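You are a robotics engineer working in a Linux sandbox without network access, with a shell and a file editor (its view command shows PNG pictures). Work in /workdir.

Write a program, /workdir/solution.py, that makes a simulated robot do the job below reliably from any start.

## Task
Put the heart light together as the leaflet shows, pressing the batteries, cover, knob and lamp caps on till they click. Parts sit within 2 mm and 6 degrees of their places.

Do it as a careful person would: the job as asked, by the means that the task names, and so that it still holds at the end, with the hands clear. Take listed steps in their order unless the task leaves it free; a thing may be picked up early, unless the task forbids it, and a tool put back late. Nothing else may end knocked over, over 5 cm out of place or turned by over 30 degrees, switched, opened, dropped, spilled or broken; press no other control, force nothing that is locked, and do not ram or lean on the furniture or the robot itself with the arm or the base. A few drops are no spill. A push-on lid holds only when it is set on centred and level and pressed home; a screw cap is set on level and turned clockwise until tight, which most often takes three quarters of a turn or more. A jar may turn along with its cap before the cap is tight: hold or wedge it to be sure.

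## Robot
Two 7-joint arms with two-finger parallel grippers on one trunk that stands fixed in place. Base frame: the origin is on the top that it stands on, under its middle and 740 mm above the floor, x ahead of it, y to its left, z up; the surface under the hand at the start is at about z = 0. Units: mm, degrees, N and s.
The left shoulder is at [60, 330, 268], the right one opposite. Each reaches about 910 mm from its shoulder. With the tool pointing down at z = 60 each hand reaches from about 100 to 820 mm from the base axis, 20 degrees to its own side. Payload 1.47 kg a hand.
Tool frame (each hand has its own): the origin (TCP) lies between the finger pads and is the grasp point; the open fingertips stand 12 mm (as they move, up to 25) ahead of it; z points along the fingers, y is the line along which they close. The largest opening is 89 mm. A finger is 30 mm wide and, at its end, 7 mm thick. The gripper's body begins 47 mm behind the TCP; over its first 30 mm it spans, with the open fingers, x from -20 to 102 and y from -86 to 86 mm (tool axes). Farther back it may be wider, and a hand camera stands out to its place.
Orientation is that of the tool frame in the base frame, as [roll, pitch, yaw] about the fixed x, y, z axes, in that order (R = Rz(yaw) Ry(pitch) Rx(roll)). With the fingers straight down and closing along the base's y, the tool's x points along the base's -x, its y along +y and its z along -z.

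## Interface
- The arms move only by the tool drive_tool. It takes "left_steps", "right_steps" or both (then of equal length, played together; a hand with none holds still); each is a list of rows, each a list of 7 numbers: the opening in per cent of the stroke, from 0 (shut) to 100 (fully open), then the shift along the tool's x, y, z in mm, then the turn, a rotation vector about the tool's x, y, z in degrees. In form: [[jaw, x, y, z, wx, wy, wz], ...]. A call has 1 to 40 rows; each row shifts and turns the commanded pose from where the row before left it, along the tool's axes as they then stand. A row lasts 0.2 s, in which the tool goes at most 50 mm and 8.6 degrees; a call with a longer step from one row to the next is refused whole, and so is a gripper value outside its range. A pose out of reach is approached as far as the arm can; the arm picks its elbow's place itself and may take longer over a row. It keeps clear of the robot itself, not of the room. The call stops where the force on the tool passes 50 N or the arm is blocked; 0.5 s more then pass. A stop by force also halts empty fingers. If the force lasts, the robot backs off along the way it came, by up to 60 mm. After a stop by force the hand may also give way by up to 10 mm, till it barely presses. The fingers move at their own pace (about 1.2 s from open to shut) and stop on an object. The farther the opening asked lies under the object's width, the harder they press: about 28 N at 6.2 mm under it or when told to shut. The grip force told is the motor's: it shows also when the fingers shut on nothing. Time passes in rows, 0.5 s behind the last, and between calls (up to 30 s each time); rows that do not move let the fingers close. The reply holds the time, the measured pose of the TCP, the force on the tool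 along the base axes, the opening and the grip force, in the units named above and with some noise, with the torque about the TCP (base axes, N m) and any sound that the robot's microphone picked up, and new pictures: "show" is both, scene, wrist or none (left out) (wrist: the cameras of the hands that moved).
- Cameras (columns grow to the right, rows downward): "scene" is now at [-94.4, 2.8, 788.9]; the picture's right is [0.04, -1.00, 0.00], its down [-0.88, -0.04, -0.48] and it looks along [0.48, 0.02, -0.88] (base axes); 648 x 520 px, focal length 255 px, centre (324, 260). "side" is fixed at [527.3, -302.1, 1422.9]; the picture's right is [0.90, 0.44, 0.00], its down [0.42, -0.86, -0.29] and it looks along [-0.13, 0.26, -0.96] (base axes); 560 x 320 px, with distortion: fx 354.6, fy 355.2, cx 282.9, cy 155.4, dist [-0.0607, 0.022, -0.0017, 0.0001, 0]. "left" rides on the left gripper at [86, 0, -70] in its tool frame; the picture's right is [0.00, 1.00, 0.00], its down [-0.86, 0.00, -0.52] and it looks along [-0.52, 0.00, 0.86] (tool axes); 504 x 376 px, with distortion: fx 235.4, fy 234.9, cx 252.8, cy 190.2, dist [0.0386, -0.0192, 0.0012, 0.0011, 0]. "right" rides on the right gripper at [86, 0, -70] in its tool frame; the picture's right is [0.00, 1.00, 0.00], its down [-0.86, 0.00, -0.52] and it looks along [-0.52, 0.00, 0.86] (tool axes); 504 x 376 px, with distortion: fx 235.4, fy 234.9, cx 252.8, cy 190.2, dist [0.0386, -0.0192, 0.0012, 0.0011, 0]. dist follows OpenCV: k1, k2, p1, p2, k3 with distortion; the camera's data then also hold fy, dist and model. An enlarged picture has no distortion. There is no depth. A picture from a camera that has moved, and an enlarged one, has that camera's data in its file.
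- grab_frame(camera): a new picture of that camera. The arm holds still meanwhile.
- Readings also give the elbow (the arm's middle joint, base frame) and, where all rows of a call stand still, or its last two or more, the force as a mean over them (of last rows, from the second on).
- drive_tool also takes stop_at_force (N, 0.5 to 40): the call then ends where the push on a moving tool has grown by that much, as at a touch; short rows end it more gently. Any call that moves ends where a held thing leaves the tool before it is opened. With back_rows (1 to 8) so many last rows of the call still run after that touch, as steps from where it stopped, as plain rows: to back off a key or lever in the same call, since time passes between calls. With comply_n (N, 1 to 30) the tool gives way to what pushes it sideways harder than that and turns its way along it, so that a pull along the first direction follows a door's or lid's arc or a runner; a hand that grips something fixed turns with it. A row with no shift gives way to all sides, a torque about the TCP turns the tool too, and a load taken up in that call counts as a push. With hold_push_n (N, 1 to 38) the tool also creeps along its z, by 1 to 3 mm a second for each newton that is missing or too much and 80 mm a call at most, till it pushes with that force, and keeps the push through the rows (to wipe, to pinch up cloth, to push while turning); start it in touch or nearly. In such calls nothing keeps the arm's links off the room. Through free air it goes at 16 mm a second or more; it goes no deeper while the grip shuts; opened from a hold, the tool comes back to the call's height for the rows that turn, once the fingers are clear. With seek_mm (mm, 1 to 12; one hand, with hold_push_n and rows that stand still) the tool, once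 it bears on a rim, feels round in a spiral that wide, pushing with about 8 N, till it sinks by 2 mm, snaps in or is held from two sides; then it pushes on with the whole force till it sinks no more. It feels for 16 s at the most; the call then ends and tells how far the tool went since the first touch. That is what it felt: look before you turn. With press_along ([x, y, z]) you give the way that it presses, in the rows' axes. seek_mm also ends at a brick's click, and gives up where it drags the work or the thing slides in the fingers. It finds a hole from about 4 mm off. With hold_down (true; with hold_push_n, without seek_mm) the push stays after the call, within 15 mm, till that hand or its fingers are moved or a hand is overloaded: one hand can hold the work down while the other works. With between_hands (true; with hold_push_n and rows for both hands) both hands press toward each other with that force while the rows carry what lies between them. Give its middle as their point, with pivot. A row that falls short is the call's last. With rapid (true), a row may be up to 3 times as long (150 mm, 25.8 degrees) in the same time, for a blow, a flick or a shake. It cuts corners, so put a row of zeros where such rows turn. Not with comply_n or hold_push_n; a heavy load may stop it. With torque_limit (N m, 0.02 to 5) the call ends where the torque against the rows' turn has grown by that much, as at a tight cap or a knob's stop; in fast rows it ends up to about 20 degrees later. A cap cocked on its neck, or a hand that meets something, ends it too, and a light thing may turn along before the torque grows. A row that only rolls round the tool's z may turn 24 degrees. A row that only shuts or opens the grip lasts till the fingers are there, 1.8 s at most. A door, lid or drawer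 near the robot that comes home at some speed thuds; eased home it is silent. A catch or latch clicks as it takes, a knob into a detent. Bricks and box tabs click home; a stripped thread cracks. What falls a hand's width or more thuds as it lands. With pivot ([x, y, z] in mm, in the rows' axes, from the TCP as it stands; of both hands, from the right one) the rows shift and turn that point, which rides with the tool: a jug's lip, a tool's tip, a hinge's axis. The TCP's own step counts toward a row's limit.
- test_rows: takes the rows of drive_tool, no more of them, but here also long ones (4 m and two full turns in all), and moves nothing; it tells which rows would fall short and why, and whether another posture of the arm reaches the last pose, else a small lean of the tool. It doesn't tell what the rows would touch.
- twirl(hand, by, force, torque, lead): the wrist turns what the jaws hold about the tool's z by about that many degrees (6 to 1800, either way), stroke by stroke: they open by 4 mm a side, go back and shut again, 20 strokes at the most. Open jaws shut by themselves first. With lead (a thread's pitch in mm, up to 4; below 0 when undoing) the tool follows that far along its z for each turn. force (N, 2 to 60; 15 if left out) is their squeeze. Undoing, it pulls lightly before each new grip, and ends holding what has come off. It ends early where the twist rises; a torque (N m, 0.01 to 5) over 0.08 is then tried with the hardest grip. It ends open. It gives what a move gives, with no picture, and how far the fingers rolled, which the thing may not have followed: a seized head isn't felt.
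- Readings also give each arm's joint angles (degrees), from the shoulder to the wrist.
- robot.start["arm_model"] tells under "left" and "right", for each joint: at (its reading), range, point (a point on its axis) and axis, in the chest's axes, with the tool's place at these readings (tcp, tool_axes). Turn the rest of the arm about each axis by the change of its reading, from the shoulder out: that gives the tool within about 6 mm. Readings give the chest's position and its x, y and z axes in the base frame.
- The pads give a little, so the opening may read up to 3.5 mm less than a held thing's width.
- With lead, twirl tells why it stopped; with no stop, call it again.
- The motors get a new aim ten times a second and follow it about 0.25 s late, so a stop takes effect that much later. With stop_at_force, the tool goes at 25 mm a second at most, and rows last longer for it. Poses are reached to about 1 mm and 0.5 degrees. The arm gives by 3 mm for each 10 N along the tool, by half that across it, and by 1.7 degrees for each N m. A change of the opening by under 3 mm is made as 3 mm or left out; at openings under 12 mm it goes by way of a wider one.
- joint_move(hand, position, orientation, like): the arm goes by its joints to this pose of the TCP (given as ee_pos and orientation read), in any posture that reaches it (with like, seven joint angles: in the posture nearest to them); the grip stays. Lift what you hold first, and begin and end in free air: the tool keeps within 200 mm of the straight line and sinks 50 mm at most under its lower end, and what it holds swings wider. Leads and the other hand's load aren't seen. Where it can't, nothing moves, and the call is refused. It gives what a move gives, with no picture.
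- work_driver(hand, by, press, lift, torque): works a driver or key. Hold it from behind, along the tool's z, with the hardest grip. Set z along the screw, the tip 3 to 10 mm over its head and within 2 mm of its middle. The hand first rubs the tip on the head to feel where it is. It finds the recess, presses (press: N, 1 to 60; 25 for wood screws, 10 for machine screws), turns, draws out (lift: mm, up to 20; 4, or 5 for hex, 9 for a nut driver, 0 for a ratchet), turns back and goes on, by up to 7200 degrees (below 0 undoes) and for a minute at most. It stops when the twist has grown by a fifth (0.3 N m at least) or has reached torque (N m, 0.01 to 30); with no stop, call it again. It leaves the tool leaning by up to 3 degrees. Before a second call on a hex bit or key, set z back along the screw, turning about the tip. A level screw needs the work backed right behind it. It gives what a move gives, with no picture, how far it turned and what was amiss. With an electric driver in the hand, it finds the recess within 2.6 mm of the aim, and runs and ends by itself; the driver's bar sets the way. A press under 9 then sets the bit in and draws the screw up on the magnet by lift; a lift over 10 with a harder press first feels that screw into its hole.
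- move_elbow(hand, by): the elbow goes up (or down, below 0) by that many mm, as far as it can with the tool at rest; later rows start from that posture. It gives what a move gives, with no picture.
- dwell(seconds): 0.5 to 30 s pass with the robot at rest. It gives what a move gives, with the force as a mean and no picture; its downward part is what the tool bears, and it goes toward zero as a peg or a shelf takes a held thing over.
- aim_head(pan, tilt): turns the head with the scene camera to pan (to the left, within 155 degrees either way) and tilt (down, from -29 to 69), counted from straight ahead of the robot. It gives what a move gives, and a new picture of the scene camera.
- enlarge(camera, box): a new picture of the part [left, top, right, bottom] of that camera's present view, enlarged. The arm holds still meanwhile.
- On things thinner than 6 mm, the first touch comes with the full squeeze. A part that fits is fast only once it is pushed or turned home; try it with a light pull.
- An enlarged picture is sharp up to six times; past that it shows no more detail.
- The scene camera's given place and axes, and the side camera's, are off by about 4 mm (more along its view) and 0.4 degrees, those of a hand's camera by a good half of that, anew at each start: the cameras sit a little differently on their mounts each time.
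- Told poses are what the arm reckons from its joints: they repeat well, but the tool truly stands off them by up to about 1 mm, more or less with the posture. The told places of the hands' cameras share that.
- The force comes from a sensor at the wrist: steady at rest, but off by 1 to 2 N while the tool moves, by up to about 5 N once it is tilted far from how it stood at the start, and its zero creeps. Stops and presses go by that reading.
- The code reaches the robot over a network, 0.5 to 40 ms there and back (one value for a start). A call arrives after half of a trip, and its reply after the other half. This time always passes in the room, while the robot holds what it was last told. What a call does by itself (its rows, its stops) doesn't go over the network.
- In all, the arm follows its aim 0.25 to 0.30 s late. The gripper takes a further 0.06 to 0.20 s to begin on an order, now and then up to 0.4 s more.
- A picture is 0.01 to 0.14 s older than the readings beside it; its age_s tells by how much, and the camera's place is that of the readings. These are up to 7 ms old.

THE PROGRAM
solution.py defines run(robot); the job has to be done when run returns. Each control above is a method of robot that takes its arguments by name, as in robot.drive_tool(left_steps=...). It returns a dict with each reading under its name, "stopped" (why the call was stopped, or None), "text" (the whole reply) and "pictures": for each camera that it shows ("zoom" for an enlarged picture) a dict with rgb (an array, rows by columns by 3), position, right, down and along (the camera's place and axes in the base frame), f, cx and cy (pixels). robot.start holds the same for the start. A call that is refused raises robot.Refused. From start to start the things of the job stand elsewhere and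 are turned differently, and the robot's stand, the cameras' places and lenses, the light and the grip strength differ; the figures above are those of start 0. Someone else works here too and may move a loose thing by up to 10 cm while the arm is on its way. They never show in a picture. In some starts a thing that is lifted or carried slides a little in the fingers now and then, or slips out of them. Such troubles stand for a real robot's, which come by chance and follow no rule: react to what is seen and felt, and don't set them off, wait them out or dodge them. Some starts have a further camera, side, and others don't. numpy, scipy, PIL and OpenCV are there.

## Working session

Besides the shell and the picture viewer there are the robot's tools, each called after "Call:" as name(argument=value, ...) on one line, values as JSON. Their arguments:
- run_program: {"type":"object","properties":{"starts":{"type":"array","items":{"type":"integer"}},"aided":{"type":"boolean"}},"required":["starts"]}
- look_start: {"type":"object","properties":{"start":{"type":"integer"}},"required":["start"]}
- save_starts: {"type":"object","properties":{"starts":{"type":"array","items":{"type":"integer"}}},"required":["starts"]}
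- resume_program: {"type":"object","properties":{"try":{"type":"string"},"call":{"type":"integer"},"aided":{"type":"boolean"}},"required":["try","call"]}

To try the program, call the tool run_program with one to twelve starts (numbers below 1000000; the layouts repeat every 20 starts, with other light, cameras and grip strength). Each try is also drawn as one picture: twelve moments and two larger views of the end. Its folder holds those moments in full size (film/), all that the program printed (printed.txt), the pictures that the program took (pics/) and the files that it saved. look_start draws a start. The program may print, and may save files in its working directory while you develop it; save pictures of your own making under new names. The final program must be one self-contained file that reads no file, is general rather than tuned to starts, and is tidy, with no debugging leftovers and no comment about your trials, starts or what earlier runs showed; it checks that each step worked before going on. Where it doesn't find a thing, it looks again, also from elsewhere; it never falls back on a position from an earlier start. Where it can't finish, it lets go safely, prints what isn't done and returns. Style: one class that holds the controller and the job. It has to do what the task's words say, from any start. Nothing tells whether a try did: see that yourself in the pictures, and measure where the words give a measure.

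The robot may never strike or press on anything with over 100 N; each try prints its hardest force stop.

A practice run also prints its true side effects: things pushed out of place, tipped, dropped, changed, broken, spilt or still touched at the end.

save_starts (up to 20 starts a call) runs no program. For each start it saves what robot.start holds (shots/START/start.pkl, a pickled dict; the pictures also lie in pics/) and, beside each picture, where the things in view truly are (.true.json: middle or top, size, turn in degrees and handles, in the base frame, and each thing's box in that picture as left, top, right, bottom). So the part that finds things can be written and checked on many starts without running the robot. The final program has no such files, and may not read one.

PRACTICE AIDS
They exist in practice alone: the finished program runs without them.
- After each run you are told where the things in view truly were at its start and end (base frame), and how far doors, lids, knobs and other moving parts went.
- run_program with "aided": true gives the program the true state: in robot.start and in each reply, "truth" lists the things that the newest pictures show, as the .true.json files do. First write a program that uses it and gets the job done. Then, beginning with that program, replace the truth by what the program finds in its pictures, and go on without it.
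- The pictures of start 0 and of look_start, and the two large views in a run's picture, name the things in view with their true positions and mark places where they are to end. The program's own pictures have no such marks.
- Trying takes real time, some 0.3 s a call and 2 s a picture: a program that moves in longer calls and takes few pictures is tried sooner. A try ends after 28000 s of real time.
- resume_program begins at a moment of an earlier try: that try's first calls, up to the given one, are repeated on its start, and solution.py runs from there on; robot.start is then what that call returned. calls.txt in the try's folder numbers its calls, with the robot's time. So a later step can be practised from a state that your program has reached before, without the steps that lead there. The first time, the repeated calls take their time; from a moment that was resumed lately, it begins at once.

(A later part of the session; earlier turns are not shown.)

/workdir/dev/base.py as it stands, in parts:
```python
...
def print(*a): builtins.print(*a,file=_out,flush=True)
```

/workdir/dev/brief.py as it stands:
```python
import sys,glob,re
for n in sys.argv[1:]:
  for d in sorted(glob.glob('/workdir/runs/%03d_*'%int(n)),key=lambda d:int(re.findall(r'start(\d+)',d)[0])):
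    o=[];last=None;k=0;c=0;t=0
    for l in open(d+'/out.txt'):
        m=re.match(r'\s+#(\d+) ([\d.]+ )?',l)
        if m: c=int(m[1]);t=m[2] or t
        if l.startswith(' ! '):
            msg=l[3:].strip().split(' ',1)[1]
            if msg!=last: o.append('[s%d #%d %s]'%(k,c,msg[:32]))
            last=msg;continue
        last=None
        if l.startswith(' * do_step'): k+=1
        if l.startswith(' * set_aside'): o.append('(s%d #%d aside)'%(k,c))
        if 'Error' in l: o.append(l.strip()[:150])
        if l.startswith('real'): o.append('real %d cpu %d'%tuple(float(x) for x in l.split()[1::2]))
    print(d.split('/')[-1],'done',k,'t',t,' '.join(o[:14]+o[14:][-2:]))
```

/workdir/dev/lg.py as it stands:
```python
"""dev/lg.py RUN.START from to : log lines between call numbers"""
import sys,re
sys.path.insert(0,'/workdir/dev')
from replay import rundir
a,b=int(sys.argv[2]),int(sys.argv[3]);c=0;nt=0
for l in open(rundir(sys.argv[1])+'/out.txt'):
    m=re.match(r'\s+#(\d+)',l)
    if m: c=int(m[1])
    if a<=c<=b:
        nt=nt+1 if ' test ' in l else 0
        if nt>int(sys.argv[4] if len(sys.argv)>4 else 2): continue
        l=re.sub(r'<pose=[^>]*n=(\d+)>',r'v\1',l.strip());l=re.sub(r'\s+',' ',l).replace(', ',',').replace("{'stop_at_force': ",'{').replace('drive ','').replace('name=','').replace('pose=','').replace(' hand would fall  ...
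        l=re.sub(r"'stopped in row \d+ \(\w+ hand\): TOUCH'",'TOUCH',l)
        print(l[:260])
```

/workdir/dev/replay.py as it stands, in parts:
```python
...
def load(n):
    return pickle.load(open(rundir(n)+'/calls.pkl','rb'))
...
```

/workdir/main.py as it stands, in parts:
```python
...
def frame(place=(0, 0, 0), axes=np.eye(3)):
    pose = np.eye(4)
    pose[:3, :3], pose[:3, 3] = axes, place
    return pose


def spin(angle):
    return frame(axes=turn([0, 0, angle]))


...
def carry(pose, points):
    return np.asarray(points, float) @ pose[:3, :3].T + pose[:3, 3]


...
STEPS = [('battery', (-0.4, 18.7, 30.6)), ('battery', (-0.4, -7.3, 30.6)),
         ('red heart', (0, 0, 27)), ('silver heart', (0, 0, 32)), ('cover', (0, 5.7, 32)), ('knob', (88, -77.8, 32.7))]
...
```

Call:
run_program(starts=[12,13,15,16,17,18,19,2,4,9,11,14], aided=true)

```text
start 12: the program ran to its end; ended at 888 s after 633 calls; force stops 0; side effects: none; picture: runs/016_start12/film.png
truly, at the start (base frame, mm): lamp board middle [416.0, -18.0, 21.0], turned -96.0 degrees; red card heart middle [424.0, 243.0, 17.0], turned -91.0 degrees; silver card heart middle [418.0, -275.0, 17.0], turned -90.0 degrees; orange battery middle [315.0, 450.0, 9.0], turned -116.0 degrees; orange battery middle [466.0, 429.0, 11.0], turned 88.0 degrees; pink battery cover middle [510.0, -447.0, 21.0], turned 147.0 degrees; black knob middle [366.0, -464.0, 14.0], turned -52.0 degrees; red lamp cap middle [130.0, 249.0, 10.0], turned -39.0 degrees; red lamp cap middle [271.0, -472.0, 14.0], turned -29.0 degrees; white lamp cap middle [282.0, -198.0, 16.0], turned -100.0 degrees; white lamp cap middle [300.0, -290.0, 16.0], turned -97.0 degrees; white lamp cap middle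 [273.0, 342.0, 16.0], turned -91.0 degrees; white lamp cap middle [203.0, 146.0, 10.0], turned -176.0 degrees; yellow lamp cap middle [312.0, 376.0, 16.0], turned -174.0 degrees; yellow lamp cap middle [303.0, -400.0, 16.0], turned 74.0 degrees; yellow lamp cap middle [264.0, 237.0, 16.0], turned 131.0 degrees
truly, at the end (base frame, mm): lamp board middle [416.0, -18.0, 21.0], turned -96.0 degrees; red card heart middle [415.0, -18.0, 25.0], turned -96.0 degrees; silver card heart middle [415.0, -18.0, 30.0], turned -96.0 degrees; orange battery middle [409.0, -17.0, 31.0], turned -96.0 degrees; orange battery middle [435.0, -19.0, 31.0], turned -96.0 degrees; pink battery cover middle [422.0, -18.0, 37.0], turned -95.0 degrees; black knob middle [330.0, -98.0, 33.0], turned 23.0 degrees; red lamp cap middle [339.0, -10.0, 43.0], turned -62.0 degrees; red lamp cap middle [466.0, -22.0, 43.0], turned -130.0 degrees; white lamp cap middle [375.0, -50.0, 43.0], turned -119.0 degrees; white lamp cap middle [460.0, -101.0, 43.0], turned -56.0 degrees; white lamp cap middle [476.0, 56.0, 43.0], turned -127.0 degrees; white lamp cap middle [382.0, 22.0, 43.0], turned -73.0 degrees; yellow lamp cap middle [425.0, 54.0, 43.0], turned 147.0 degrees; yellow lamp cap middle [411.0, -89.0, 43.0], turned 126.0 degrees; yellow lamp cap middle [488.0, -65.0, 43.0], turned 90.0 degrees
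The heart light is put together.

start 13: the program ran to its end; ended at 843 s after 611 calls; force stops 0; side effects: none; picture: runs/016_start13/film.png
truly, at the start (base frame, mm): lamp board middle [330.0, -18.0, 21.0], turned -87.0 degrees; red card heart middle [369.0, 235.0, 17.0], turned -90.0 degrees; silver card heart middle [368.0, -275.0, 17.0], turned -90.0 degrees; orange battery middle [307.0, 393.0, 11.0], turned 83.0 degrees; orange battery middle [194.0, 385.0, 11.0], turned -144.0 degrees; pink battery cover middle [294.0, -448.0, 21.0], turned -115.0 degrees; black knob middle [472.0, -443.0, 14.0], turned 24.0 degrees; red lamp cap middle [219.0, 192.0, 16.0], turned -64.0 degrees; red lamp cap middle [184.0, -434.0, 16.0], turned 93.0 degrees; white lamp cap middle [226.0, -196.0, 16.0], turned 66.0 degrees; white lamp cap middle [394.0, -406.0, 16.0], turned -92.0 degrees; white lamp cap middle [215.0, 330.0, 16.0], turned -90.0 degrees; white lamp cap middle [75.0, 208.0, 10.0], turned 65.0 degrees; yellow lamp cap middle [267.0, 432.0, 14.0], turned 131.0 degrees; yellow lamp cap middle [226.0, -301.0, 16.0], turned 17.0 degrees; yellow lamp cap middle [166.0, 216.0, 10.0], turned -159.0 degrees
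truly, at the end (base frame, mm): lamp board middle [330.0, -17.0, 21.0], turned -87.0 degrees; red card heart middle [329.0, -16.0, 25.0], turned -87.0 degrees; silver card heart middle [329.0, -17.0, 30.0], turned -86.0 degrees; orange battery middle [349.0, -16.0, 31.0], turned -87.0 degrees; orange battery middle [323.0, -17.0, 31.0], turned -87.0 degrees; pink battery cover middle [336.0, -17.0, 37.0], turned -86.0 degrees; black knob middle [257.0, -109.0, 33.0], turned 84.0 degrees; red lamp cap middle [252.0, -21.0, 43.0], turned -82.0 degrees; red lamp cap middle [380.0, -14.0, 43.0], turned 45.0 degrees; white lamp cap middle [294.0, -55.0, 43.0], turned 45.0 degrees; white lamp cap middle [386.0, -93.0, 43.0], turned -32.0 degrees; white lamp cap middle [377.0, 65.0, 43.0], turned -114.0 degrees; white lamp cap middle [290.0, 17.0, 43.0], turned 164.0 degrees; yellow lamp cap middle [328.0, 55.0, 43.0], turned 147.0 degrees; yellow lamp cap middle [403.0, 28.0, 43.0], turned 56.0 degrees; yellow lamp cap middle [408.0, -52.0, 43.0], turned -100.0 degrees
knob: it is not where it was seen; looking again.
The heart light is put together.

start 15: the program ran to its end; ended at 793 s after 565 calls; force stops 0; side effects: none; picture: runs/016_start15/film.png
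truly, at the start (base frame, mm): lamp board middle [397.0, -70.0, 21.0], turned -91.0 degrees; red card heart middle [433.0, 194.0, 17.0], turned -90.0 degrees; silver card heart middle [419.0, -339.0, 17.0], turned -87.0 degrees; orange battery middle [355.0, 350.0, 12.0], turned -90.0 degrees; orange battery middle [273.0, 364.0, 11.0], turned 9.0 degrees; pink battery cover middle [280.0, -500.0, 21.0], turned -50.0 degrees; black knob middle [364.0, -524.0, 14.0], turned -97.0 degrees; red lamp cap middle [105.0, 234.0, 10.0], turned -136.0 degrees; red lamp cap middle [494.0, -508.0, 16.0], turned 9.0 degrees; white lamp cap middle [262.0, -376.0, 16.0], turned 19.0 degrees; white lamp cap middle [305.0, -367.0, 16.0], turned 116.0 degrees; white lamp cap middle [279.0, 290.0, 16.0], turned -90.0 degrees; white lamp cap middle [187.0, 121.0, 10.0], turned 97.0 degrees; yellow lamp cap middle [456.0, 350.0, 16.0], turned -3.0 degrees; yellow lamp cap middle [280.0, -423.0, 16.0], turned 76.0 degrees; yellow lamp cap middle [156.0, 177.0, 10.0], turned -120.0 degrees
truly, at the end (base frame, mm): lamp board middle [397.0, -71.0, 21.0], turned -91.0 degrees; red card heart middle [396.0, -70.0, 25.0], turned -91.0 degrees; silver card heart middle [396.0, -71.0, 30.0], turned -91.0 degrees; orange battery middle [416.0, -71.0, 31.0], turned -91.0 degrees; orange battery middle [390.0, -70.0, 32.0], turned -91.0 degrees; pink battery cover middle [403.0, -71.0, 37.0], turned 89.0 degrees; black knob middle [318.0, -157.0, 33.0], turned -37.0 degrees; red lamp cap middle [319.0, -69.0, 43.0], turned -157.0 degrees; red lamp cap middle [447.0, -71.0, 43.0], turned 28.0 degrees; white lamp cap middle [450.0, 8.0, 43.0], turned 79.0 degrees; white lamp cap middle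 [359.0, -106.0, 43.0], turned 140.0 degrees; white lamp cap middle [448.0, -150.0, 43.0], turned -125.0 degrees; white lamp cap middle [360.0, -34.0, 43.0], turned 137.0 degrees; yellow lamp cap middle [473.0, -112.0, 43.0], turned -42.0 degrees; yellow lamp cap middle [398.0, -143.0, 43.0], turned 136.0 degrees; yellow lamp cap middle [400.0, 1.0, 43.0], turned -160.0 degrees
The heart light is put together.

start 16: the program ran to its end; ended at 861 s after 597 calls; force stops 0; side effects: none; picture: runs/016_start16/film.png
truly, at the start (base frame, mm): lamp board middle [396.0, 35.0, 21.0], turned -95.0 degrees; red card heart middle [419.0, 285.0, 17.0], turned -90.0 degrees; silver card heart middle [418.0, -225.0, 17.0], turned -90.0 degrees; orange battery middle [475.0, 422.0, 11.0], turned -13.0 degrees; orange battery middle [373.0, 462.0, 11.0], turned -70.0 degrees; pink battery cover middle [357.0, -383.0, 21.0], turned 171.0 degrees; black knob middle [519.0, -400.0, 14.0], turned -48.0 degrees; red lamp cap middle [194.0, 334.0, 10.0], turned -178.0 degrees; red lamp cap middle [294.0, -366.0, 16.0], turned -15.0 degrees; white lamp cap middle [305.0, -220.0, 16.0], turned -16.0 degrees; white lamp cap middle [296.0, -323.0, 16.0], turned 110.0 degrees; white lamp cap middle [277.0, 393.0, 16.0], turned -66.0 degrees; white lamp cap middle [217.0, 291.0, 10.0], turned 169.0 degrees; yellow lamp cap middle [446.0, 474.0, 16.0], turned 154.0 degrees; yellow lamp cap middle [504.0, -354.0, 16.0], turned 53.0 degrees; yellow lamp cap middle [176.0, 231.0, 10.0], turned 159.0 degrees
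truly, at the end (base frame, mm): lamp board middle [396.0, 35.0, 21.0], turned -95.0 degrees; red card heart middle [395.0, 35.0, 25.0], turned -95.0 degrees; silver card heart middle [396.0, 34.0, 30.0], turned -95.0 degrees; orange battery middle [415.0, 33.0, 31.0], turned -95.0 degrees; orange battery middle [389.0, 35.0, 31.0], turned -95.0 degrees; pink battery cover middle [402.0, 34.0, 37.0], turned -95.0 degrees; black knob middle [311.0, -46.0, 33.0], turned -19.0 degrees; red lamp cap middle [446.0, 31.0, 43.0], turned -168.0 degrees; red lamp cap middle [318.0, 41.0, 43.0], turned 126.0 degrees; white lamp cap middle [361.0, 74.0, 43.0], turned 108.0 degrees; white lamp cap middle [455.0, 109.0, 43.0], turned 151.0 degrees; white lamp cap middle [355.0, 2.0, 43.0], turned -47.0 degrees; white lamp cap middle [441.0, -48.0, 43.0], turned -131.0 degrees; yellow lamp cap middle [468.0, -12.0, 43.0], turned 102.0 degrees; yellow lamp cap middle [392.0, -37.0, 43.0], turned 92.0 degrees; yellow lamp cap middle [404.0, 106.0, 43.0], turned 139.0 degrees
knob: it is not where it was seen; looking again.
The heart light is put together.

start 17: the program ran to its end; ended at 1372 s after 1003 calls; force stops 0; side effects: none; picture: runs/016_start17/film.png
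truly, at the start (base frame, mm): lamp board middle [375.0, -9.0, 21.0], turned -94.0 degrees; red card heart middle [369.0, 235.0, 17.0], turned -90.0 degrees; silver card heart middle [368.0, -275.0, 17.0], turned -90.0 degrees; orange battery middle [388.0, 374.0, 11.0], turned -56.0 degrees; orange battery middle [428.0, 388.0, 11.0], turned 94.0 degrees; pink battery cover middle [293.0, -415.0, 21.0], turned -91.0 degrees; black knob middle [418.0, -451.0, 14.0], turned 39.0 degrees; red lamp cap middle [91.0, 218.0, 10.0], turned 114.0 degrees; red lamp cap middle [229.0, -478.0, 13.0], turned -97.0 degrees; white lamp cap middle [215.0, -205.0, 16.0], turned -90.0 degrees; white lamp cap middle [231.0, -407.0, 16.0], turned -129.0 degrees; white lamp cap middle [212.0, 348.0, 16.0], turned 52.0 degrees; white lamp cap middle [135.0, 151.0, 10.0], turned 45.0 degrees; yellow lamp cap middle [259.0, 415.0, 16.0], turned 3.0 degrees; yellow lamp cap middle [215.0, -315.0, 16.0], turned -90.0 degrees; yellow lamp cap middle [167.0, 216.0, 10.0], turned 89.0 degrees
truly, at the end (base frame, mm): lamp board middle [375.0, -9.0, 21.0], turned -94.0 degrees; red card heart middle [374.0, -8.0, 25.0], turned -94.0 degrees; silver card heart middle [374.0, -8.0, 30.0], turned -94.0 degrees; orange battery middle [394.0, -10.0, 31.0], turned -94.0 degrees; orange battery middle [368.0, -8.0, 31.0], turned -94.0 degrees; pink battery cover middle [381.0, -9.0, 37.0], turned -93.0 degrees; black knob middle [291.0, -91.0, 33.0], turned 100.0 degrees; red lamp cap middle [297.0, -4.0, 43.0], turned 82.0 degrees; red lamp cap middle [425.0, -12.0, 43.0], turned 164.0 degrees; white lamp cap middle [335.0, -42.0, 43.0], turned -130.0 degrees; white lamp cap middle [432.0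, 67.0, 43.0], turned -169.0 degrees; white lamp cap middle [339.0, 30.0, 43.0], turned -127.0 degrees; white lamp cap middle [422.0, -91.0, 43.0], turned 14.0 degrees; yellow lamp cap middle [382.0, 63.0, 43.0], turned 75.0 degrees; yellow lamp cap middle [372.0, -81.0, 43.0], turned -70.0 degrees; yellow lamp cap middle [448.0, -54.0, 43.0], turned 49.0 degrees
silver heart: it does not lie flat round the lamps; looking again.
silver heart: it does not lie flat round the lamps; looking again.
knob: it is not where it was seen; looking again.
knob: it is not where it was seen; looking again.
white cap: it is not where it was seen; looking again.
yellow cap: the fingers met something on their way down; looking again.
The heart light is put together.

start 18: the program ran to its end; ended at 921 s after 673 calls; force stops 0; side effects: none; picture: runs/016_start18/film.png
truly, at the start (base frame, mm): lamp board middle [381.0, 27.0, 21.0], turned -90.0 degrees; red card heart middle [419.0, 285.0, 17.0], turned -90.0 degrees; silver card heart middle [418.0, -225.0, 17.0], turned -90.0 degrees; orange battery middle [335.0, 490.0, 9.0], turned 98.0 degrees; orange battery middle [315.0, 421.0, 11.0], turned 174.0 degrees; pink battery cover middle [331.0, -401.0, 21.0], turned -124.0 degrees; black knob middle [511.0, -366.0, 14.0], turned 109.0 degrees; red lamp cap middle [73.0, 208.0, 10.0], turned 40.0 degrees; red lamp cap middle [403.0, -426.0, 13.0], turned -160.0 degrees; white lamp cap middle [456.0, -354.0, 16.0], turned 84.0 degrees; white lamp cap middle [260.0, -288.0, 16.0], turned 7.0 degrees; white lamp cap middle [265.0, 380.0, 16.0], turned -90.0 degrees; white lamp cap middle [216.0, 292.0, 10.0], turned -66.0 degrees; yellow lamp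 cap middle [222.0, 427.0, 14.0], turned 97.0 degrees; yellow lamp cap middle [302.0, -216.0, 16.0], turned -101.0 degrees; yellow lamp cap middle [173.0, 239.0, 10.0], turned -49.0 degrees
truly, at the end (base frame, mm): lamp board middle [381.0, 27.0, 21.0], turned -90.0 degrees; red card heart middle [380.0, 28.0, 25.0], turned -90.0 degrees; silver card heart middle [380.0, 28.0, 30.0], turned -90.0 degrees; orange battery middle [374.0, 27.0, 31.0], turned -90.0 degrees; orange battery middle [400.0, 27.0, 32.0], turned -90.0 degrees; pink battery cover middle [387.0, 27.0, 37.0], turned -90.0 degrees; black knob middle [302.0, -61.0, 33.0], turned 170.0 degrees; red lamp cap middle [303.0, 27.0, 43.0], turned -121.0 degrees; red lamp cap middle [431.0, 27.0, 43.0], turned -59.0 degrees; white lamp cap middle [432.0, -52.0, 43.0], turned 127.0 degrees; white lamp cap middle [343.0, -9.0, 43.0], turned 7.0 degrees; white lamp cap middle [433.0, 106.0, 43.0], turned -33.0 degrees; white lamp cap middle [343.0, 63.0, 43.0], turned -66.0 degrees; yellow lamp cap middle [383.0, 99.0, 43.0], turned 167.0 degrees; yellow lamp cap middle [383.0, -45.0, 43.0], turned -61.0 degrees; yellow lamp cap middle [457.0, 67.0, 43.0], turned -71.0 degrees
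red cap: the arm was stopped on its way; looking again.
The heart light is put together.

start 19: the program ran to its end; ended at 966 s after 704 calls; force stops 0; side effects: none; picture: runs/016_start19/film.png
truly, at the start (base frame, mm): lamp board middle [346.0, -30.0, 21.0], turned -91.0 degrees; red card heart middle [369.0, 235.0, 17.0], turned -90.0 degrees; silver card heart middle [368.0, -275.0, 17.0], turned -90.0 degrees; orange battery middle [404.0, 382.0, 11.0], turned -47.0 degrees; orange battery middle [321.0, 412.0, 11.0], turned 54.0 degrees; pink battery cover middle [286.0, -461.0, 21.0], turned 53.0 degrees; black knob middle [451.0, -450.0, 14.0], turned 151.0 degrees; red lamp cap middle [62.0, 232.0, 10.0], turned 169.0 degrees; red lamp cap middle [180.0, -477.0, 13.0], turned -177.0 degrees; white lamp cap middle [249.0, -287.0, 16.0], turned 3.0 degrees; white lamp cap middle [233.0, -380.0, 16.0], turned 116.0 degrees; white lamp cap middle [248.0, 330.0, 16.0], turned 161.0 degrees; white lamp cap middle [161.0, 208.0, 10.0], turned 133.0 degrees; yellow lamp cap middle [213.0, 420.0, 16.0], turned -148.0 degrees; yellow lamp cap middle [215.0, -315.0, 16.0], turned -90.0 degrees; yellow lamp cap middle [212.0, 207.0, 16.0], turned 32.0 degrees
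truly, at the end (base frame, mm): lamp board middle [346.0, -29.0, 21.0], turned -91.0 degrees; red card heart middle [345.0, -28.0, 25.0], turned -91.0 degrees; silver card heart middle [345.0, -30.0, 30.0], turned -91.0 degrees; orange battery middle [365.0, -30.0, 31.0], turned -92.0 degrees; orange battery middle [339.0, -29.0, 31.0], turned -92.0 degrees; pink battery cover middle [352.0, -29.0, 37.0], turned 89.0 degrees; black knob middle [266.0, -115.0, 33.0], turned -149.0 degrees; red lamp cap middle [268.0, -27.0, 43.0], turned -170.0 degrees; red lamp cap middle [396.0, -30.0, 43.0], turned -75.0 degrees; white lamp cap middle [307.0, -64.0, 43.0], turned -57.0 degrees; white lamp cap middle [396.0, -109.0, 43.0], turned 161.0 degrees; white lamp cap middle [400.0, 49.0, 43.0], turned 140.0 degrees; white lamp cap middle [309.0, 8.0, 43.0], turned -87.0 degrees; yellow lamp cap middle [421.0, -71.0, 43.0], turned -160.0 degrees; yellow lamp cap middle [347.0, -101.0, 43.0], turned -69.0 degrees; yellow lamp cap middle [350.0, 43.0, 43.0], turned 12.0 degrees
yellow cap: it is not where it was seen; looking again.
The heart light is put together.

start 2: the program ran to its end; ended at 1194 s after 872 calls; force stops 0; side effects: none; picture: runs/016_start2/film.png
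truly, at the start (base frame, mm): lamp board middle [253.0, -76.0, 21.0], turned -86.0 degrees; red card heart middle [325.0, 186.0, 17.0], turned -89.0 degrees; silver card heart middle [318.0, -325.0, 17.0], turned -90.0 degrees; orange battery middle [244.0, 339.0, 12.0], turned -89.0 degrees; orange battery middle [387.0, 372.0, 11.0], turned -178.0 degrees; pink battery cover middle [247.0, -531.0, 19.0], turned 118.0 degrees; black knob middle [319.0, -528.0, 8.0], turned -116.0 degrees; red lamp cap middle [83.0, 219.0, 10.0], turned 51.0 degrees; red lamp cap middle [169.0, -514.0, 16.0], turned -2.0 degrees; white lamp cap middle [193.0, -262.0, 16.0], turned 150.0 degrees; white lamp cap middle [160.0, 298.0, 16.0], turned -99.0 degrees; white lamp cap middle [57.0, 148.0, 10.0], turned -165.0 degrees; yellow lamp cap middle [200.0, 352.0, 16.0], turned -62.0 degrees; yellow lamp cap middle [305.0, -463.0, 16.0], turned -104.0 degrees; yellow lamp cap middle [41.0, 205.0, 10.0], turned -130.0 degrees; yellow lamp cap middle [165.0, -310.0, 16.0], turned -90.0 degrees
truly, at the end (base frame, mm): lamp board middle [253.0, -76.0, 21.0], turned -86.0 degrees; red card heart middle [252.0, -76.0, 25.0], turned -86.0 degrees; silver card heart middle [252.0, -76.0, 30.0], turned -86.0 degrees; orange battery middle [246.0, -77.0, 31.0], turned -86.0 degrees; orange battery middle [272.0, -75.0, 31.0], turned -86.0 degrees; pink battery cover middle [259.0, -76.0, 37.0], turned -86.0 degrees; black knob middle [181.0, -169.0, 33.0], turned 44.0 degrees; red lamp cap middle [175.0, -82.0, 43.0], turned -61.0 degrees; red lamp cap middle [303.0, -73.0, 43.0], turned 38.0 degrees; white lamp cap middle [218.0, -115.0, 43.0], turned 156.0 degrees; white lamp cap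 middle [310.0, -152.0, 43.0], turned -38.0 degrees; white lamp cap middle [300.0, 6.0, 43.0], turned -153.0 degrees; white lamp cap middle [213.0, -43.0, 43.0], turned -125.0 degrees; yellow lamp cap middle [250.0, -4.0, 43.0], turned -165.0 degrees; yellow lamp cap middle [326.0, -31.0, 43.0], turned -42.0 degrees; yellow lamp cap middle [332.0, -111.0, 43.0], turned 71.0 degrees
white cap: the fingers met something on their way down; looking again.
white cap: the fingers met something on their way down; looking again.
The heart light is put together.

start 4: the program ran to its end; ended at 832 s after 549 calls; force stops 0; side effects: none; picture: runs/016_start4/film.png
truly, at the start (base frame, mm): lamp board middle [382.0, -123.0, 21.0], turned -92.0 degrees; red card heart middle [419.0, 135.0, 17.0], turned -90.0 degrees; silver card heart middle [418.0, -375.0, 17.0], turned -90.0 degrees; orange battery middle [276.0, 292.0, 11.0], turned -164.0 degrees; orange battery middle [453.0, 303.0, 11.0], turned 119.0 degrees; pink battery cover middle [409.0, -554.0, 21.0], turned -3.0 degrees; black knob middle [494.0, -579.0, 8.0], turned -46.0 degrees; red lamp cap middle [186.0, 176.0, 10.0], turned -87.0 degrees; red lamp cap middle [327.0, -578.0, 10.0], turned -163.0 degrees; white lamp cap middle [265.0, -305.0, 16.0], turned -90.0 degrees; white lamp cap middle [265.0, -470.0, 16.0], turned -90.0 degrees; white lamp cap middle [279.0, 242.0, 16.0], turned -73.0 degrees; white lamp cap middle [273.0, 183.0, 16.0], turned -10.0 degrees; yellow lamp cap middle [380.0, 336.0, 10.0], turned -12.0 degrees; yellow lamp cap middle [278.0, -432.0, 16.0], turned 88.0 degrees; yellow lamp cap middle [79.0, 81.0, 10.0], turned 103.0 degrees
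truly, at the end (base frame, mm): lamp board middle [382.0, -123.0, 21.0], turned -92.0 degrees; red card heart middle [382.0, -123.0, 25.0], turned -92.0 degrees; silver card heart middle [381.0, -124.0, 30.0], turned -92.0 degrees; orange battery middle [375.0, -123.0, 31.0], turned -92.0 degrees; orange battery middle [401.0, -124.0, 31.0], turned -92.0 degrees; pink battery cover middle [388.0, -123.0, 37.0], turned 88.0 degrees; black knob middle [301.0, -209.0, 33.0], turned 94.0 degrees; red lamp cap middle [304.0, -121.0, 43.0], turned -127.0 degrees; red lamp cap middle [432.0, -125.0, 43.0], turned -64.0 degrees; white lamp cap middle [345.0, -86.0, 43.0], turned -50.0 degrees; white lamp cap middle [437.0, -46.0, 43.0], turned 30.0 degrees; white lamp cap middle [432.0, -204.0, 43.0], turned -113.0 degrees; white lamp cap middle [343.0, -158.0, 43.0], turned -47.0 degrees; yellow lamp cap middle [386.0, -51.0, 43.0], turned 6.0 degrees; yellow lamp cap middle [457.0, -166.0, 43.0], turned 168.0 degrees; yellow lamp cap middle [459.0, -86.0, 43.0], turned 42.0 degrees
The heart light is put together.

start 9: the program ran to its end; ended at 831 s after 592 calls; force stops 0; side effects: none; picture: runs/016_start9/film.png
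truly, at the start (base frame, mm): lamp board middle [410.0, -62.0, 21.0], turned -87.0 degrees; red card heart middle [419.0, 185.0, 17.0], turned -90.0 degrees; silver card heart middle [418.0, -325.0, 17.0], turned -90.0 degrees; orange battery middle [235.0, 365.0, 11.0], turned 80.0 degrees; orange battery middle [433.0, 313.0, 11.0], turned -9.0 degrees; pink battery cover middle [310.0, -513.0, 21.0], turned 15.0 degrees; black knob middle [388.0, -528.0, 8.0], turned 101.0 degrees; red lamp cap middle [235.0, 104.0, 16.0], turned 130.0 degrees; red lamp cap middle [217.0, -511.0, 10.0], turned 137.0 degrees; white lamp cap middle [265.0, -255.0, 16.0], turned -90.0 degrees; white lamp cap middle [452.0, -457.0, 16.0], turned 120.0 degrees; white lamp cap middle [248.0, 270.0, 16.0], turned -96.0 degrees; white lamp cap middle [174.0, 168.0, 10.0], turned -22.0 degrees; yellow lamp cap middle [279.0, 385.0, 13.0], turned 51.0 degrees; yellow lamp cap middle [265.0, -365.0, 16.0], turned -90.0 degrees; yellow lamp cap middle [220.0, 181.0, 13.0], turned 54.0 degrees
truly, at the end (base frame, mm): lamp board middle [410.0, -61.0, 21.0], turned -87.0 degrees; red card heart middle [410.0, -61.0, 25.0], turned -87.0 degrees; silver card heart middle [409.0, -62.0, 30.0], turned -87.0 degrees; orange battery middle [403.0, -62.0, 31.0], turned -87.0 degrees; orange battery middle [429.0, -60.0, 31.0], turned -87.0 degrees; pink battery cover middle [416.0, -61.0, 37.0], turned 93.0 degrees; black knob middle [338.0, -154.0, 33.0], turned -119.0 degrees; red lamp cap middle [460.0, -58.0, 43.0], turned 51.0 degrees; red lamp cap middle [332.0, -66.0, 43.0], turned -164.0 degrees; white lamp cap middle [375.0, -100.0, 43.0], turned -89.0 degrees; white lamp cap middle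 [467.0, -137.0, 43.0], turned 160.0 degrees; white lamp cap middle [458.0, 21.0, 43.0], turned -136.0 degrees; white lamp cap middle [370.0, -28.0, 43.0], turned -123.0 degrees; yellow lamp cap middle [408.0, 11.0, 43.0], turned 73.0 degrees; yellow lamp cap middle [484.0, -17.0, 43.0], turned -50.0 degrees; yellow lamp cap middle [489.0, -97.0, 43.0], turned 13.0 degrees
The heart light is put together.

start 11: the program ran to its end; ended at 1029 s after 773 calls; force stops 0; side effects: none; picture: runs/016_start11/film.png
truly, at the start (base frame, mm): lamp board middle [384.0, -74.0, 21.0], turned -85.0 degrees; red card heart middle [419.0, 185.0, 17.0], turned -90.0 degrees; silver card heart middle [418.0, -325.0, 17.0], turned -90.0 degrees; orange battery middle [285.0, 422.0, 5.0], turned 178.0 degrees; orange battery middle [364.0, 335.0, 11.0], turned 53.0 degrees; pink battery cover middle [499.0, -475.0, 21.0], turned 3.0 degrees; black knob middle [408.0, -481.0, 14.0], turned 172.0 degrees; red lamp cap middle [134.0, 150.0, 10.0], turned -105.0 degrees; red lamp cap middle [309.0, -567.0, 10.0], turned -2.0 degrees; white lamp cap middle [271.0, -241.0, 16.0], turned 46.0 degrees; white lamp cap middle [265.0, -420.0, 16.0], turned -90.0 degrees; white lamp cap middle [231.0, 276.0, 16.0], turned 24.0 degrees; white lamp cap middle [236.0, 139.0, 16.0], turned 144.0 degrees; yellow lamp cap middle [265.0, 335.0, 16.0], turned -90.0 degrees; yellow lamp cap middle [265.0, -365.0, 16.0], turned -90.0 degrees; yellow lamp cap middle [131.0, 208.0, 10.0], turned 95.0 degrees
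truly, at the end (base frame, mm): lamp board middle [383.0, -74.0, 21.0], turned -84.0 degrees; red card heart middle [383.0, -73.0, 25.0], turned -84.0 degrees; silver card heart middle [383.0, -74.0, 30.0], turned -85.0 degrees; orange battery middle [377.0, -74.0, 31.0], turned -84.0 degrees; orange battery middle [402.0, -72.0, 31.0], turned -85.0 degrees; pink battery cover middle [389.0, -73.0, 37.0], turned 96.0 degrees; black knob middle [314.0, -169.0, 33.0], turned -126.0 degrees; red lamp cap middle [306.0, -81.0, 43.0], turned -145.0 degrees; red lamp cap middle [433.0, -69.0, 43.0], turned 131.0 degrees; white lamp cap middle [349.0, -113.0, 43.0], turned 46.0 degrees; white lamp cap middle [428.0, 10.0, 43.0], turned -133.0 degrees; white lamp cap middle [342.0, -41.0, 43.0], turned 23.0 degrees; white lamp cap middle [443.0, -147.0, 43.0], turned 97.0 degrees; yellow lamp cap middle [379.0, -2.0, 43.0], turned -130.0 degrees; yellow lamp cap middle [392.0, -145.0, 43.0], turned -93.0 degrees; yellow lamp cap middle [463.0, -106.0, 43.0], turned 117.0 degrees
The heart light is put together.

start 14: the program ran to its end; ended at 872 s after 661 calls; force stops 0; side effects: none; picture: runs/016_start14/film.png
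truly, at the start (base frame, mm): lamp board middle [302.0, -122.0, 21.0], turned -5.0 degrees; red card heart middle [378.0, 134.0, 17.0], turned -89.0 degrees; silver card heart middle [364.0, -380.0, 17.0], turned -92.0 degrees; orange battery middle [412.0, 289.0, 11.0], turned 148.0 degrees; orange battery middle [167.0, 286.0, 5.0], turned -90.0 degrees; pink battery cover middle [170.0, -539.0, 20.0], turned -32.0 degrees; black knob middle [417.0, -526.0, 14.0], turned -115.0 degrees; red lamp cap middle [132.0, 164.0, 10.0], turned -93.0 degrees; red lamp cap middle [427.0, -571.0, 16.0], turned -175.0 degrees; white lamp cap middle [213.0, -305.0, 16.0], turned -92.0 degrees; white lamp cap middle [230.0, -512.0, 16.0], turned -68.0 degrees; white lamp cap middle [232.0, 245.0, 16.0], turned 100.0 degrees; white lamp cap middle [96.0, 76.0, 10.0], turned -74.0 degrees; yellow lamp cap middle [257.0, 374.0, 10.0], turned 167.0 degrees; yellow lamp cap middle [210.0, -415.0, 16.0], turned -92.0 degrees; yellow lamp cap middle [239.0, 59.0, 16.0], turned -22.0 degrees
truly, at the end (base frame, mm): lamp board middle [302.0, -122.0, 21.0], turned -5.0 degrees; red card heart middle [302.0, -123.0, 25.0], turned -5.0 degrees; silver card heart middle [302.0, -124.0, 30.0], turned -5.0 degrees; orange battery middle [304.0, -103.0, 31.0], turned -5.0 degrees; orange battery middle [301.0, -129.0, 31.0], turned -5.0 degrees; pink battery cover middle [303.0, -116.0, 37.0], turned -5.0 degrees; black knob middle [383.0, -208.0, 33.0], turned -115.0 degrees; red lamp cap middle [307.0, -72.0, 43.0], turned -113.0 degrees; red lamp cap middle [295.0, -200.0, 43.0], turned -116.0 degrees; white lamp cap middle [263.0, -157.0, 43.0], turned -112.0 degrees; white lamp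 cap middle [228.0, -63.0, 43.0], turned 36.0 degrees; white lamp cap middle [385.0, -78.0, 43.0], turned 60.0 degrees; white lamp cap middle [334.0, -163.0, 43.0], turned -77.0 degrees; yellow lamp cap middle [231.0, -114.0, 43.0], turned -157.0 degrees; yellow lamp cap middle [349.0, -50.0, 43.0], turned -5.0 degrees; yellow lamp cap middle [269.0, -43.0, 43.0], turned -21.0 degrees
cover: it is not where it was seen; looking again.
knob: it is not where it was seen; looking again.
white cap: it is not where it was seen; looking again.
The heart light is put together.
```

```bash
cd /workdir && cp main.py dev/main_016.py && python3 dev/brief.py 16; ls runs/016_start15; cat > dev/final.py <<'EOF'
"""dev/final.py RUN: last known truth per thing vs. its seat"""
import sys,glob,numpy as np
sys.path.insert(0,'/workdir/dev');sys.path.insert(0,'/workdir')
from replay import *
from main import *
for d in sorted(glob.glob('/workdir/runs/%03d_*'%int(sys.argv[1]))):
    st,calls=pickle.load(open(d+'/calls.pkl','rb'))
    last={};B=None
    for k,(n,a,r) in enumerate(calls):
        if isinstance(r,str): continue
        for t in r.get('truth') or []:
            if t['name']=='lamp board': B=frame((*t['centre'][:2],0))@spin(t['yaw'])
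        for t in r.get('truth') or []:
            if B is None or t['name']=='lamp board': continue
            p=carry(inv(B),t['centre'])
            for j,(name,seat) in enumerate(STEPS):
                if name.split()[0] in t['name'] and t['name'].endswith(name.split()[-1]) and norm(p[:2]-seat[:2])<5: last[j]=(k,t,p)
    print(d[-7:],' '.join('%d:%s/%s'%(j,'-'.join('%d'%z for z in last[j][1]['foot_top_z']),last[j][1]['tilt']) if j in last else '%d:?'%j for j in range(16)))
EOF
python3 dev/final.py 16
```

```text
016_start2 done 16 t 1193.9  (s6 #259 aside) [s8 #359 the fingers met something on the] [s8 #399 the fingers met something on the] (s8 #456 aside) (s9 #508 aside) (s11 #617 aside) (s12 #694 aside) (s14 #808 aside) real 1478 cpu 64
016_start4 done 16 t 832.4  real 1087 cpu 31
016_start9 done 16 t 830.6  (s13 #499 aside) real 1128 cpu 36
016_start11 done 16 t 1028.8  (s1 #79 aside) (s7 #272 aside) (s11 #487 aside) (s12 #584 aside) (s13 #677 aside) real 1344 cpu 45
016_start12 done 16 t 888.1  (s6 #262 aside) (s15 #599 aside) real 1176 cpu 34
016_start13 done 16 t 842.8  [s5 #201 it is not where it was seen] (s7 #288 aside) (s12 #477 aside) real 1099 cpu 34
016_start14 done 16 t 872.4  (s1 #121 aside) [s4 #203 it is not where it was seen] [s5 #245 it is not where it was seen] [s10 #401 it is not where it was seen] (s14 #597 aside) real 1347 cpu 36
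016_start15 done 16 t 793.4  (s6 #257 aside) real 1083 cpu 30
016_start16 done 16 t 860.5  (s1 #79 aside) [s5 #202 it is not where it was seen] (s7 #313 aside) real 1467 cpu 32
016_start17 done 16 t 1372.2  [s3 #162 it does not lie flat round the l] [s3 #208 it does not lie flat round the l] [s5 #278 it is not where it was seen] [s5 #294 it is not where it was seen] (s6 #396 aside) [s9 #515 it is not where it was seen] (s9 #586 aside) (s11 #716 aside) (s14 #894 aside) [s15 #937 the fingers met something on the] (s15 #970 aside) real 1790 cpu 63
016_start18 done 16 t 921.3  [s6 #208 the arm was stopped on its way] (s11 #463 aside) (s14 #609 aside) real 1213 cpu 37
016_start19 done 16 t 966.2  (s6 #292 aside) (s13 #594 aside) [s15 #660 it is not where it was seen] real 1228 cpu 41
calls.pkl
calls.txt
film
film.png
out.txt
pics
printed.txt
solution.py
start11 0:25-38/165 1:26-37/175 2:22-27/0 3:27-32/0 4:22-52/0 5:25-41/0 6:33-53/0 7:33-53/0 8:33-53/0 9:33-53/0 10:33-53/0 11:33-53/0 12:33-53/0 13:33-53/0 14:33-53/0 15:?
start12 0:24-39/31 1:24-39/49 2:22-27/0 3:27-32/0 4:22-52/0 5:25-41/0 6:33-53/0 7:33-53/0 8:33-53/0 9:33-53/0 10:33-53/0 11:33-53/0 12:33-53/0 13:33-53/0 14:33-53/0 15:?
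start13 0:24-38/21 1:25-37/6 2:22-27/0 3:27-32/0 4:22-52/0 5:25-41/0 6:33-53/0 7:33-53/0 8:33-53/0 9:33-53/0 10:33-53/0 11:33-53/0 12:? 13:33-53/0 14:33-53/0 15:33-53/0
start14 0:24-39/41 1:25-38/160 2:22-27/0 3:27-32/0 4:22-52/0 5:25-41/0 6:33-53/0 7:33-53/0 8:33-53/0 9:33-53/0 10:33-53/0 11:33-53/0 12:? 13:33-53/0 14:33-53/0 15:33-53/0
start15 0:25-38/17 1:24-39/32 2:22-27/0 3:27-32/0 4:22-52/0 5:25-41/0 6:33-53/0 7:33-53/0 8:33-53/0 9:33-53/0 10:33-53/0 11:33-53/0 12:33-53/0 13:33-53/0 14:33-53/0 15:?
start16 0:24-38/22 1:24-39/22 2:22-27/0 3:27-32/0 4:22-52/0 5:25-41/0 6:33-53/0 7:33-53/0 8:33-53/0 9:33-53/0 10:33-53/0 11:33-53/0 12:33-53/0 13:33-53/0 14:33-53/0 15:?
start17 0:25-38/17 1:26-37/1 2:22-27/0 3:27-32/0 4:22-52/0 5:25-41/0 6:33-53/0 7:33-53/0 8:33-53/0 9:33-53/0 10:33-53/0 11:33-53/0 12:33-53/0 13:33-53/0 14:33-53/0 15:?
start18 0:25-39/20 1:25-38/15 2:22-27/0 3:27-32/0 4:22-52/0 5:25-41/0 6:33-53/0 7:33-53/0 8:33-53/0 9:33-53/0 10:33-53/0 11:33-53/0 12:33-53/0 13:? 14:33-53/0 15:33-53/0
start19 0:25-38/15 1:25-38/16 2:22-27/0 3:27-32/0 4:22-52/0 5:25-41/0 6:33-53/0 7:33-53/0 8:33-53/0 9:33-53/0 10:33-53/0 11:33-53/0 12:33-53/0 13:33-53/0 14:33-53/0 15:?
_start2 0:25-37/11 1:25-38/9 2:22-27/0 3:27-32/0 4:22-52/0 5:25-41/0 6:33-53/0 7:33-53/0 8:33-53/0 9:33-53/0 10:33-53/0 11:33-53/0 12:33-53/0 13:33-53/0 14:33-53/0 15:33-53/0
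_start4 0:25-38/14 1:25-38/13 2:22-27/0 3:27-32/0 4:22-52/0 5:25-41/0 6:33-53/0 7:33-53/0 8:33-53/0 9:33-53/0 10:33-53/0 11:33-53/0 12:? 13:33-53/0 14:33-53/0 15:33-53/0
_start9 0:24-39/27 1:25-37/9 2:22-27/0 3:27-32/0 4:22-52/0 5:25-41/0 6:33-53/0 7:33-53/0 8:33-53/0 9:33-53/0 10:33-53/0 11:33-53/0 12:? 13:33-53/0 14:33-53/0 15:33-53/0
```

```bash
cd /workdir
python3 dev/lg.py 16.17 118 166 1 | cut -c1-200
```

```text
#120 185.9 l [349.9,573.8,351.5] [179.9,-0.3,40.0] F [0.2,-0.4,0.1] w 42.4 0.1 q [-37,-19,-1,116,0,82,0]
* choose_grasp <silver heart [ 367.38 -276.91 26. ] h-90.4 t0.8> [0,0,32] -> <tool=[ 357.56 -215.94 44.78] h41.6 t179.2 direct=True cost=2.38 hand=right>
#123 190.5 r [355.6,-216.0,174.9] [-179.7,-0.8,-13.3] F [0.3,0.0,0.1] w 39.7 0.1 q [-130,30,153,151,-16,56,47]
* take_stock v124 silver heart -> None
loose red(238,-464) yellow(190,-408) yellow(219,-312) white(215,-203) white(232,-404) cover(291,-415) yellow(171,211) white(212,346) yellow(271,417) knob(422,-458) red(94,217) white(139,149) silver_he
* measure_part <silver heart [ 369.98 -273.48 19.77] h-89.8 t0.2> [v125] -> <[ 369.98 -273.48 19.77] h-89.8 t0.2 score=0.92>
* choose_grasp <silver heart [ 369.98 -273.48 19.77] h-89.8 t0.2> [0,0,32] -> <tool=[ 359.75 -212.65 38.78] h42.2 t179.8 direct=True cost=2.17 hand=right>
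#127 193.8 r [360.3,-212.7,78.9] [-180.0,-0.2,42.3] F [0.2,0.1,0.1] w 39.7 0.1 q [-116,16,134,157,-20,35,-6]
* measure_part <silver heart [ 370.14 -273.51 19.59] h-89.8 t0.2> [v125,v128] -> <[ 370.14 -273.51 19.59] h-89.8 t0.2 score=0.88>
* choose_grasp <silver heart [ 370.14 -273.51 19.59] h-89.8 t0.2> [0,0,32] -> <tool=[ 359.99 -212.69 38.68] h42.2 t179.8 direct=True cost=2.22 hand=right>
#130 195.0 r {6} [360.5,-212.5,65.0] [-180.0,-0.2,42.2] F [0.5,0.1,0.0] w 39.7 0.1 q [-114,13,132,158,-18,32,-7]
#131 197.8 r {5} [360.1,-212.4,38.4] [-180.0,-0.2,42.2] F [0.5,0.0,0.3] w 39.7 0.1 q [-109,6,128,159,-11,25,-12]
#132 199.6 r [360.0,-212.4,38.4] [-180.0,-0.2,42.2] F [0.5,-0.2,0.6] w 24.0 16.1 q [-109,6,128,159,-11,25,-12]
#133 200.9 r {6} [360.3,-212.5,48.7] [-180.0,-0.2,42.2] F [0.6,0.1,-0.4] w 24.0 17.0 q [-110,9,129,158,-15,27,-9]
#134 201.9 r [360.7,-213.0,71.5] [-179.9,-0.2,42.2] F [0.7,0.1,0.1] w 24.0 16.8 q [-115,14,134,157,-19,33,-7]
* pick <silver heart [ 370.14 -273.51 19.59] h-89.8 t0.2> [0,0,32] -> True
grip [-33.6 52.08 18.69] z [ 0. 0. -1.] x [-0.67 0.74 0. ]
#136 205.5 r [368.4,53.3,77.1] [179.7,-0.1,38.5] F [0.7,0.1,-0.1] w 24.0 16.6 q [-96,-19,147,122,15,41,1]
* measure_board -> v137
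board [375.88 -7.78 0. ] h-93.6 t0.0 score 0.80
* measure_held -> <[374.87 -7.96 58.12] h-93.1 t0.2 score=0.85>
grip [-33.1 51.87 19.2 ] z [-0. 0. -1.] x [-0.66 0.75 0. ]
* line_up [0,0,32] -> [370. 53.52 51.01] h38.0 t179.8
#139 206.4 r {5} [370.3,53.9,74.1] [179.7,-0.1,38.0] F [0.4,0.2,-0.2] w 24.0 16.6 q [-97,-20,147,122,16,41,1]
#140 212.3 r {9} [370.1,54.0,53.7] [-180.0,-0.1,38.0] F [0.2,-0.5,2.9] w 24.0 16.9 q [-99,-22,150,122,18,38,0] [TOUCH]
#141 213.6 r [370.3,53.5,53.6] [179.7,0.2,38.0] F [0.7,0.1,0.0] w 31.6 0.1 q [-99,-23,149,122,17,39,0]
#142 214.8 r [369.8,54.0,73.3] [179.7,0.2,38.0] F [0.6,0.2,0.2] w 31.6 0.1 q [-97,-20,147,121,15,41,2]
#143 216.6 r [369.9,54.1,149.9] [179.7,0.3,38.0] F [0.5,0.1,-0.1] w 31.6 0.1 q [-92,-12,142,118,9,52,6]
* measure_board -> v144
board [374.71 -7.43 0. ] h-93.7 t0.0 score 0.92
* measure_part <silver heart [375.94 -6.9 33.75] h-93.5 t0.4> [v144] -> <[375.94 -6.9 33.75] h-93.5 t0.4 score=0.79>
#145 221.2 r [407.5,74.1,75.7] [-179.9,0.0,139.2] F [0.4,0.0,0.0] w 0.0 22.7 q [-104,-26,152,112,16,45,-101]
#146 224.4 r {10} [407.7,74.1,57.9] [-179.9,0.0,139.1] F [0.2,0.3,0.7] w 0.0 23.0 q [-105,-28,152,112,18,43,-102] [TOUCH]
#147 226.2 r [407.0,73.6,150.1] [-179.9,0.0,139.2] F [0.4,0.0,0.0] w 0.0 22.5 q [-100,-19,146,109,13,55,-98]
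* measure_board -> v148
board [375.13 -7.76 0. ] h-93.5 t0.0 score 0.88
* measure_part <silver heart [376. -6.77 33.69] h-93.6 t0.2> [v148] -> <[376. -6.77 33.69] h-93.6 t0.2 score=0.77>
#149 228.5 r [318.1,13.0,75.9] [-179.9,-0.1,143.2] F [0.3,0.1,0.0] w 0.0 22.6 q [-93,-8,146,136,7,36,-96]
#150 231.6 r {10} [318.5,13.5,57.7] [-179.9,-0.1,143.2] F [0.3,0.0,1.0] w 0.0 23.1 q [-93,-11,147,136,11,34,-98] [TOUCH]
#151 233.4 r [318.4,12.6,149.9] [-179.9,-0.1,143.2] F [0.4,0.3,-0.1] w 0.0 23.1 q [-88,2,141,132,-1,49,-89]
* measure_board -> v152
board [375.16 -7. 0. ] h-93.5 t0.0 score 0.93
* measure_part <silver heart [374.52 -6.74 33.88] h-93.8 t0.3> [v152] -> <[374.52 -6.74 33.88] h-93.8 t0.3 score=0.68>
#153 235.2 r [316.0,-21.6,76.2] [179.9,0.1,140.2] F [0.3,0.2,-0.1] w 0.0 22.7 q [-87,-3,137,142,3,35,-92]
#154 238.4 r {10} [316.4,-21.3,57.7] [179.9,0.1,140.2] F [0.4,0.0,0.6] w 0.0 22.3 q [-92,-6,143,143,7,31,-95] [TOUCH]
#155 240.2 r [316.3,-21.4,150.1] [179.9,0.0,140.2] F [0.5,0.2,0.0] w 0.0 22.8 q [-89,9,140,138,-7,48,-83]
* measure_board -> v156
board [375.29 -6.93 0. ] h-93.6 t0.0 score 0.83
* measure_part <silver heart [374.45 -7.36 34.36] h-94.1 t0.9> [v156] -> <[374.45 -7.36 34.36] h-94.1 t0.9 score=0.72>
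#157 242.0 r [318.9,14.6,75.9] [180.0,-0.1,143.3] F [0.5,0.1,0.0] w 0.0 22.7 q [-91,-9,144,136,8,36,-96]
#158 245.2 r {10} [318.8,15.1,57.7] [180.0,-0.1,143.3] F [0.5,0.3,0.2] w 0.0 22.5 q [-91,-12,145,136,12,34,-99] [TOUCH]
#159 247.0 r [319.2,14.2,150.1] [180.0,-0.2,143.3] F [0.4,0.4,0.0] w 0.0 22.7 q [-86,1,139,132,-1,49,-89]
* measure_board -> v160
board [375.14 -7.17 0. ] h-93.6 t0.0 score 0.92
* measure_part <silver heart [374.57 -6.8 34.13] h-93.8 t0.5> [v160] -> <[374.57 -6.8 34.13] h-93.8 t0.5 score=0.68>
#161 248.9 r [316.3,-22.5,76.4] [-179.9,0.0,140.2] F [0.5,0.1,0.1] w 0.0 22.7 q [-85,-3,135,142,3,35,-92]
#162 252.1 r {10} [316.5,-21.4,57.8] [-179.9,0.0,140.2] F [0.5,0.3,0.3] w 0.0 23.0 q [-91,-6,141,142,7,32,-95] [TOUCH]
! bed_heart it does not lie flat round the lamps
! set_in it does not lie flat round the lamps
#163 253.1 r [316.3,-22.0,75.9] [-179.9,0.0,140.2] F [0.5,0.4,-0.1] w 0.0 22.6 q [-89,-3,140,142,3,35,-92]
#165 255.1 r [316.2,-21.8,190.0] [-179.9,0.0,140.2] F [0.5,0.2,0.0] w 0.0 22.5 q [-90,13,142,134,-9,56,-82]
* measure_board -> v166
board [375.03 -7.05 0. ] h-93.6 t0.0 score 0.90
* take_stock v166 silver heart -> None
loose yellow(215,-310) white(214,-201) red(238,-464) yellow(190,-408) white(232,-404) cover(291,-415) yellow(171,211) white(212,346) yellow(271,417) knob(422,-458) red(94,217) white(139,149) silver_he
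* find silver heart [0,0,32] -> <silver heart [375.37 -7.97 29.29] h-92.9 t2.8>
* choose_grasp <silver heart [375.37 -7.97 29.29] h-92.9 t2.8> [0,0,32] -> <tool=[367.64 53.08 48.78] h39.1 t177.2 direct=True cost=2.58 hand=right>
```

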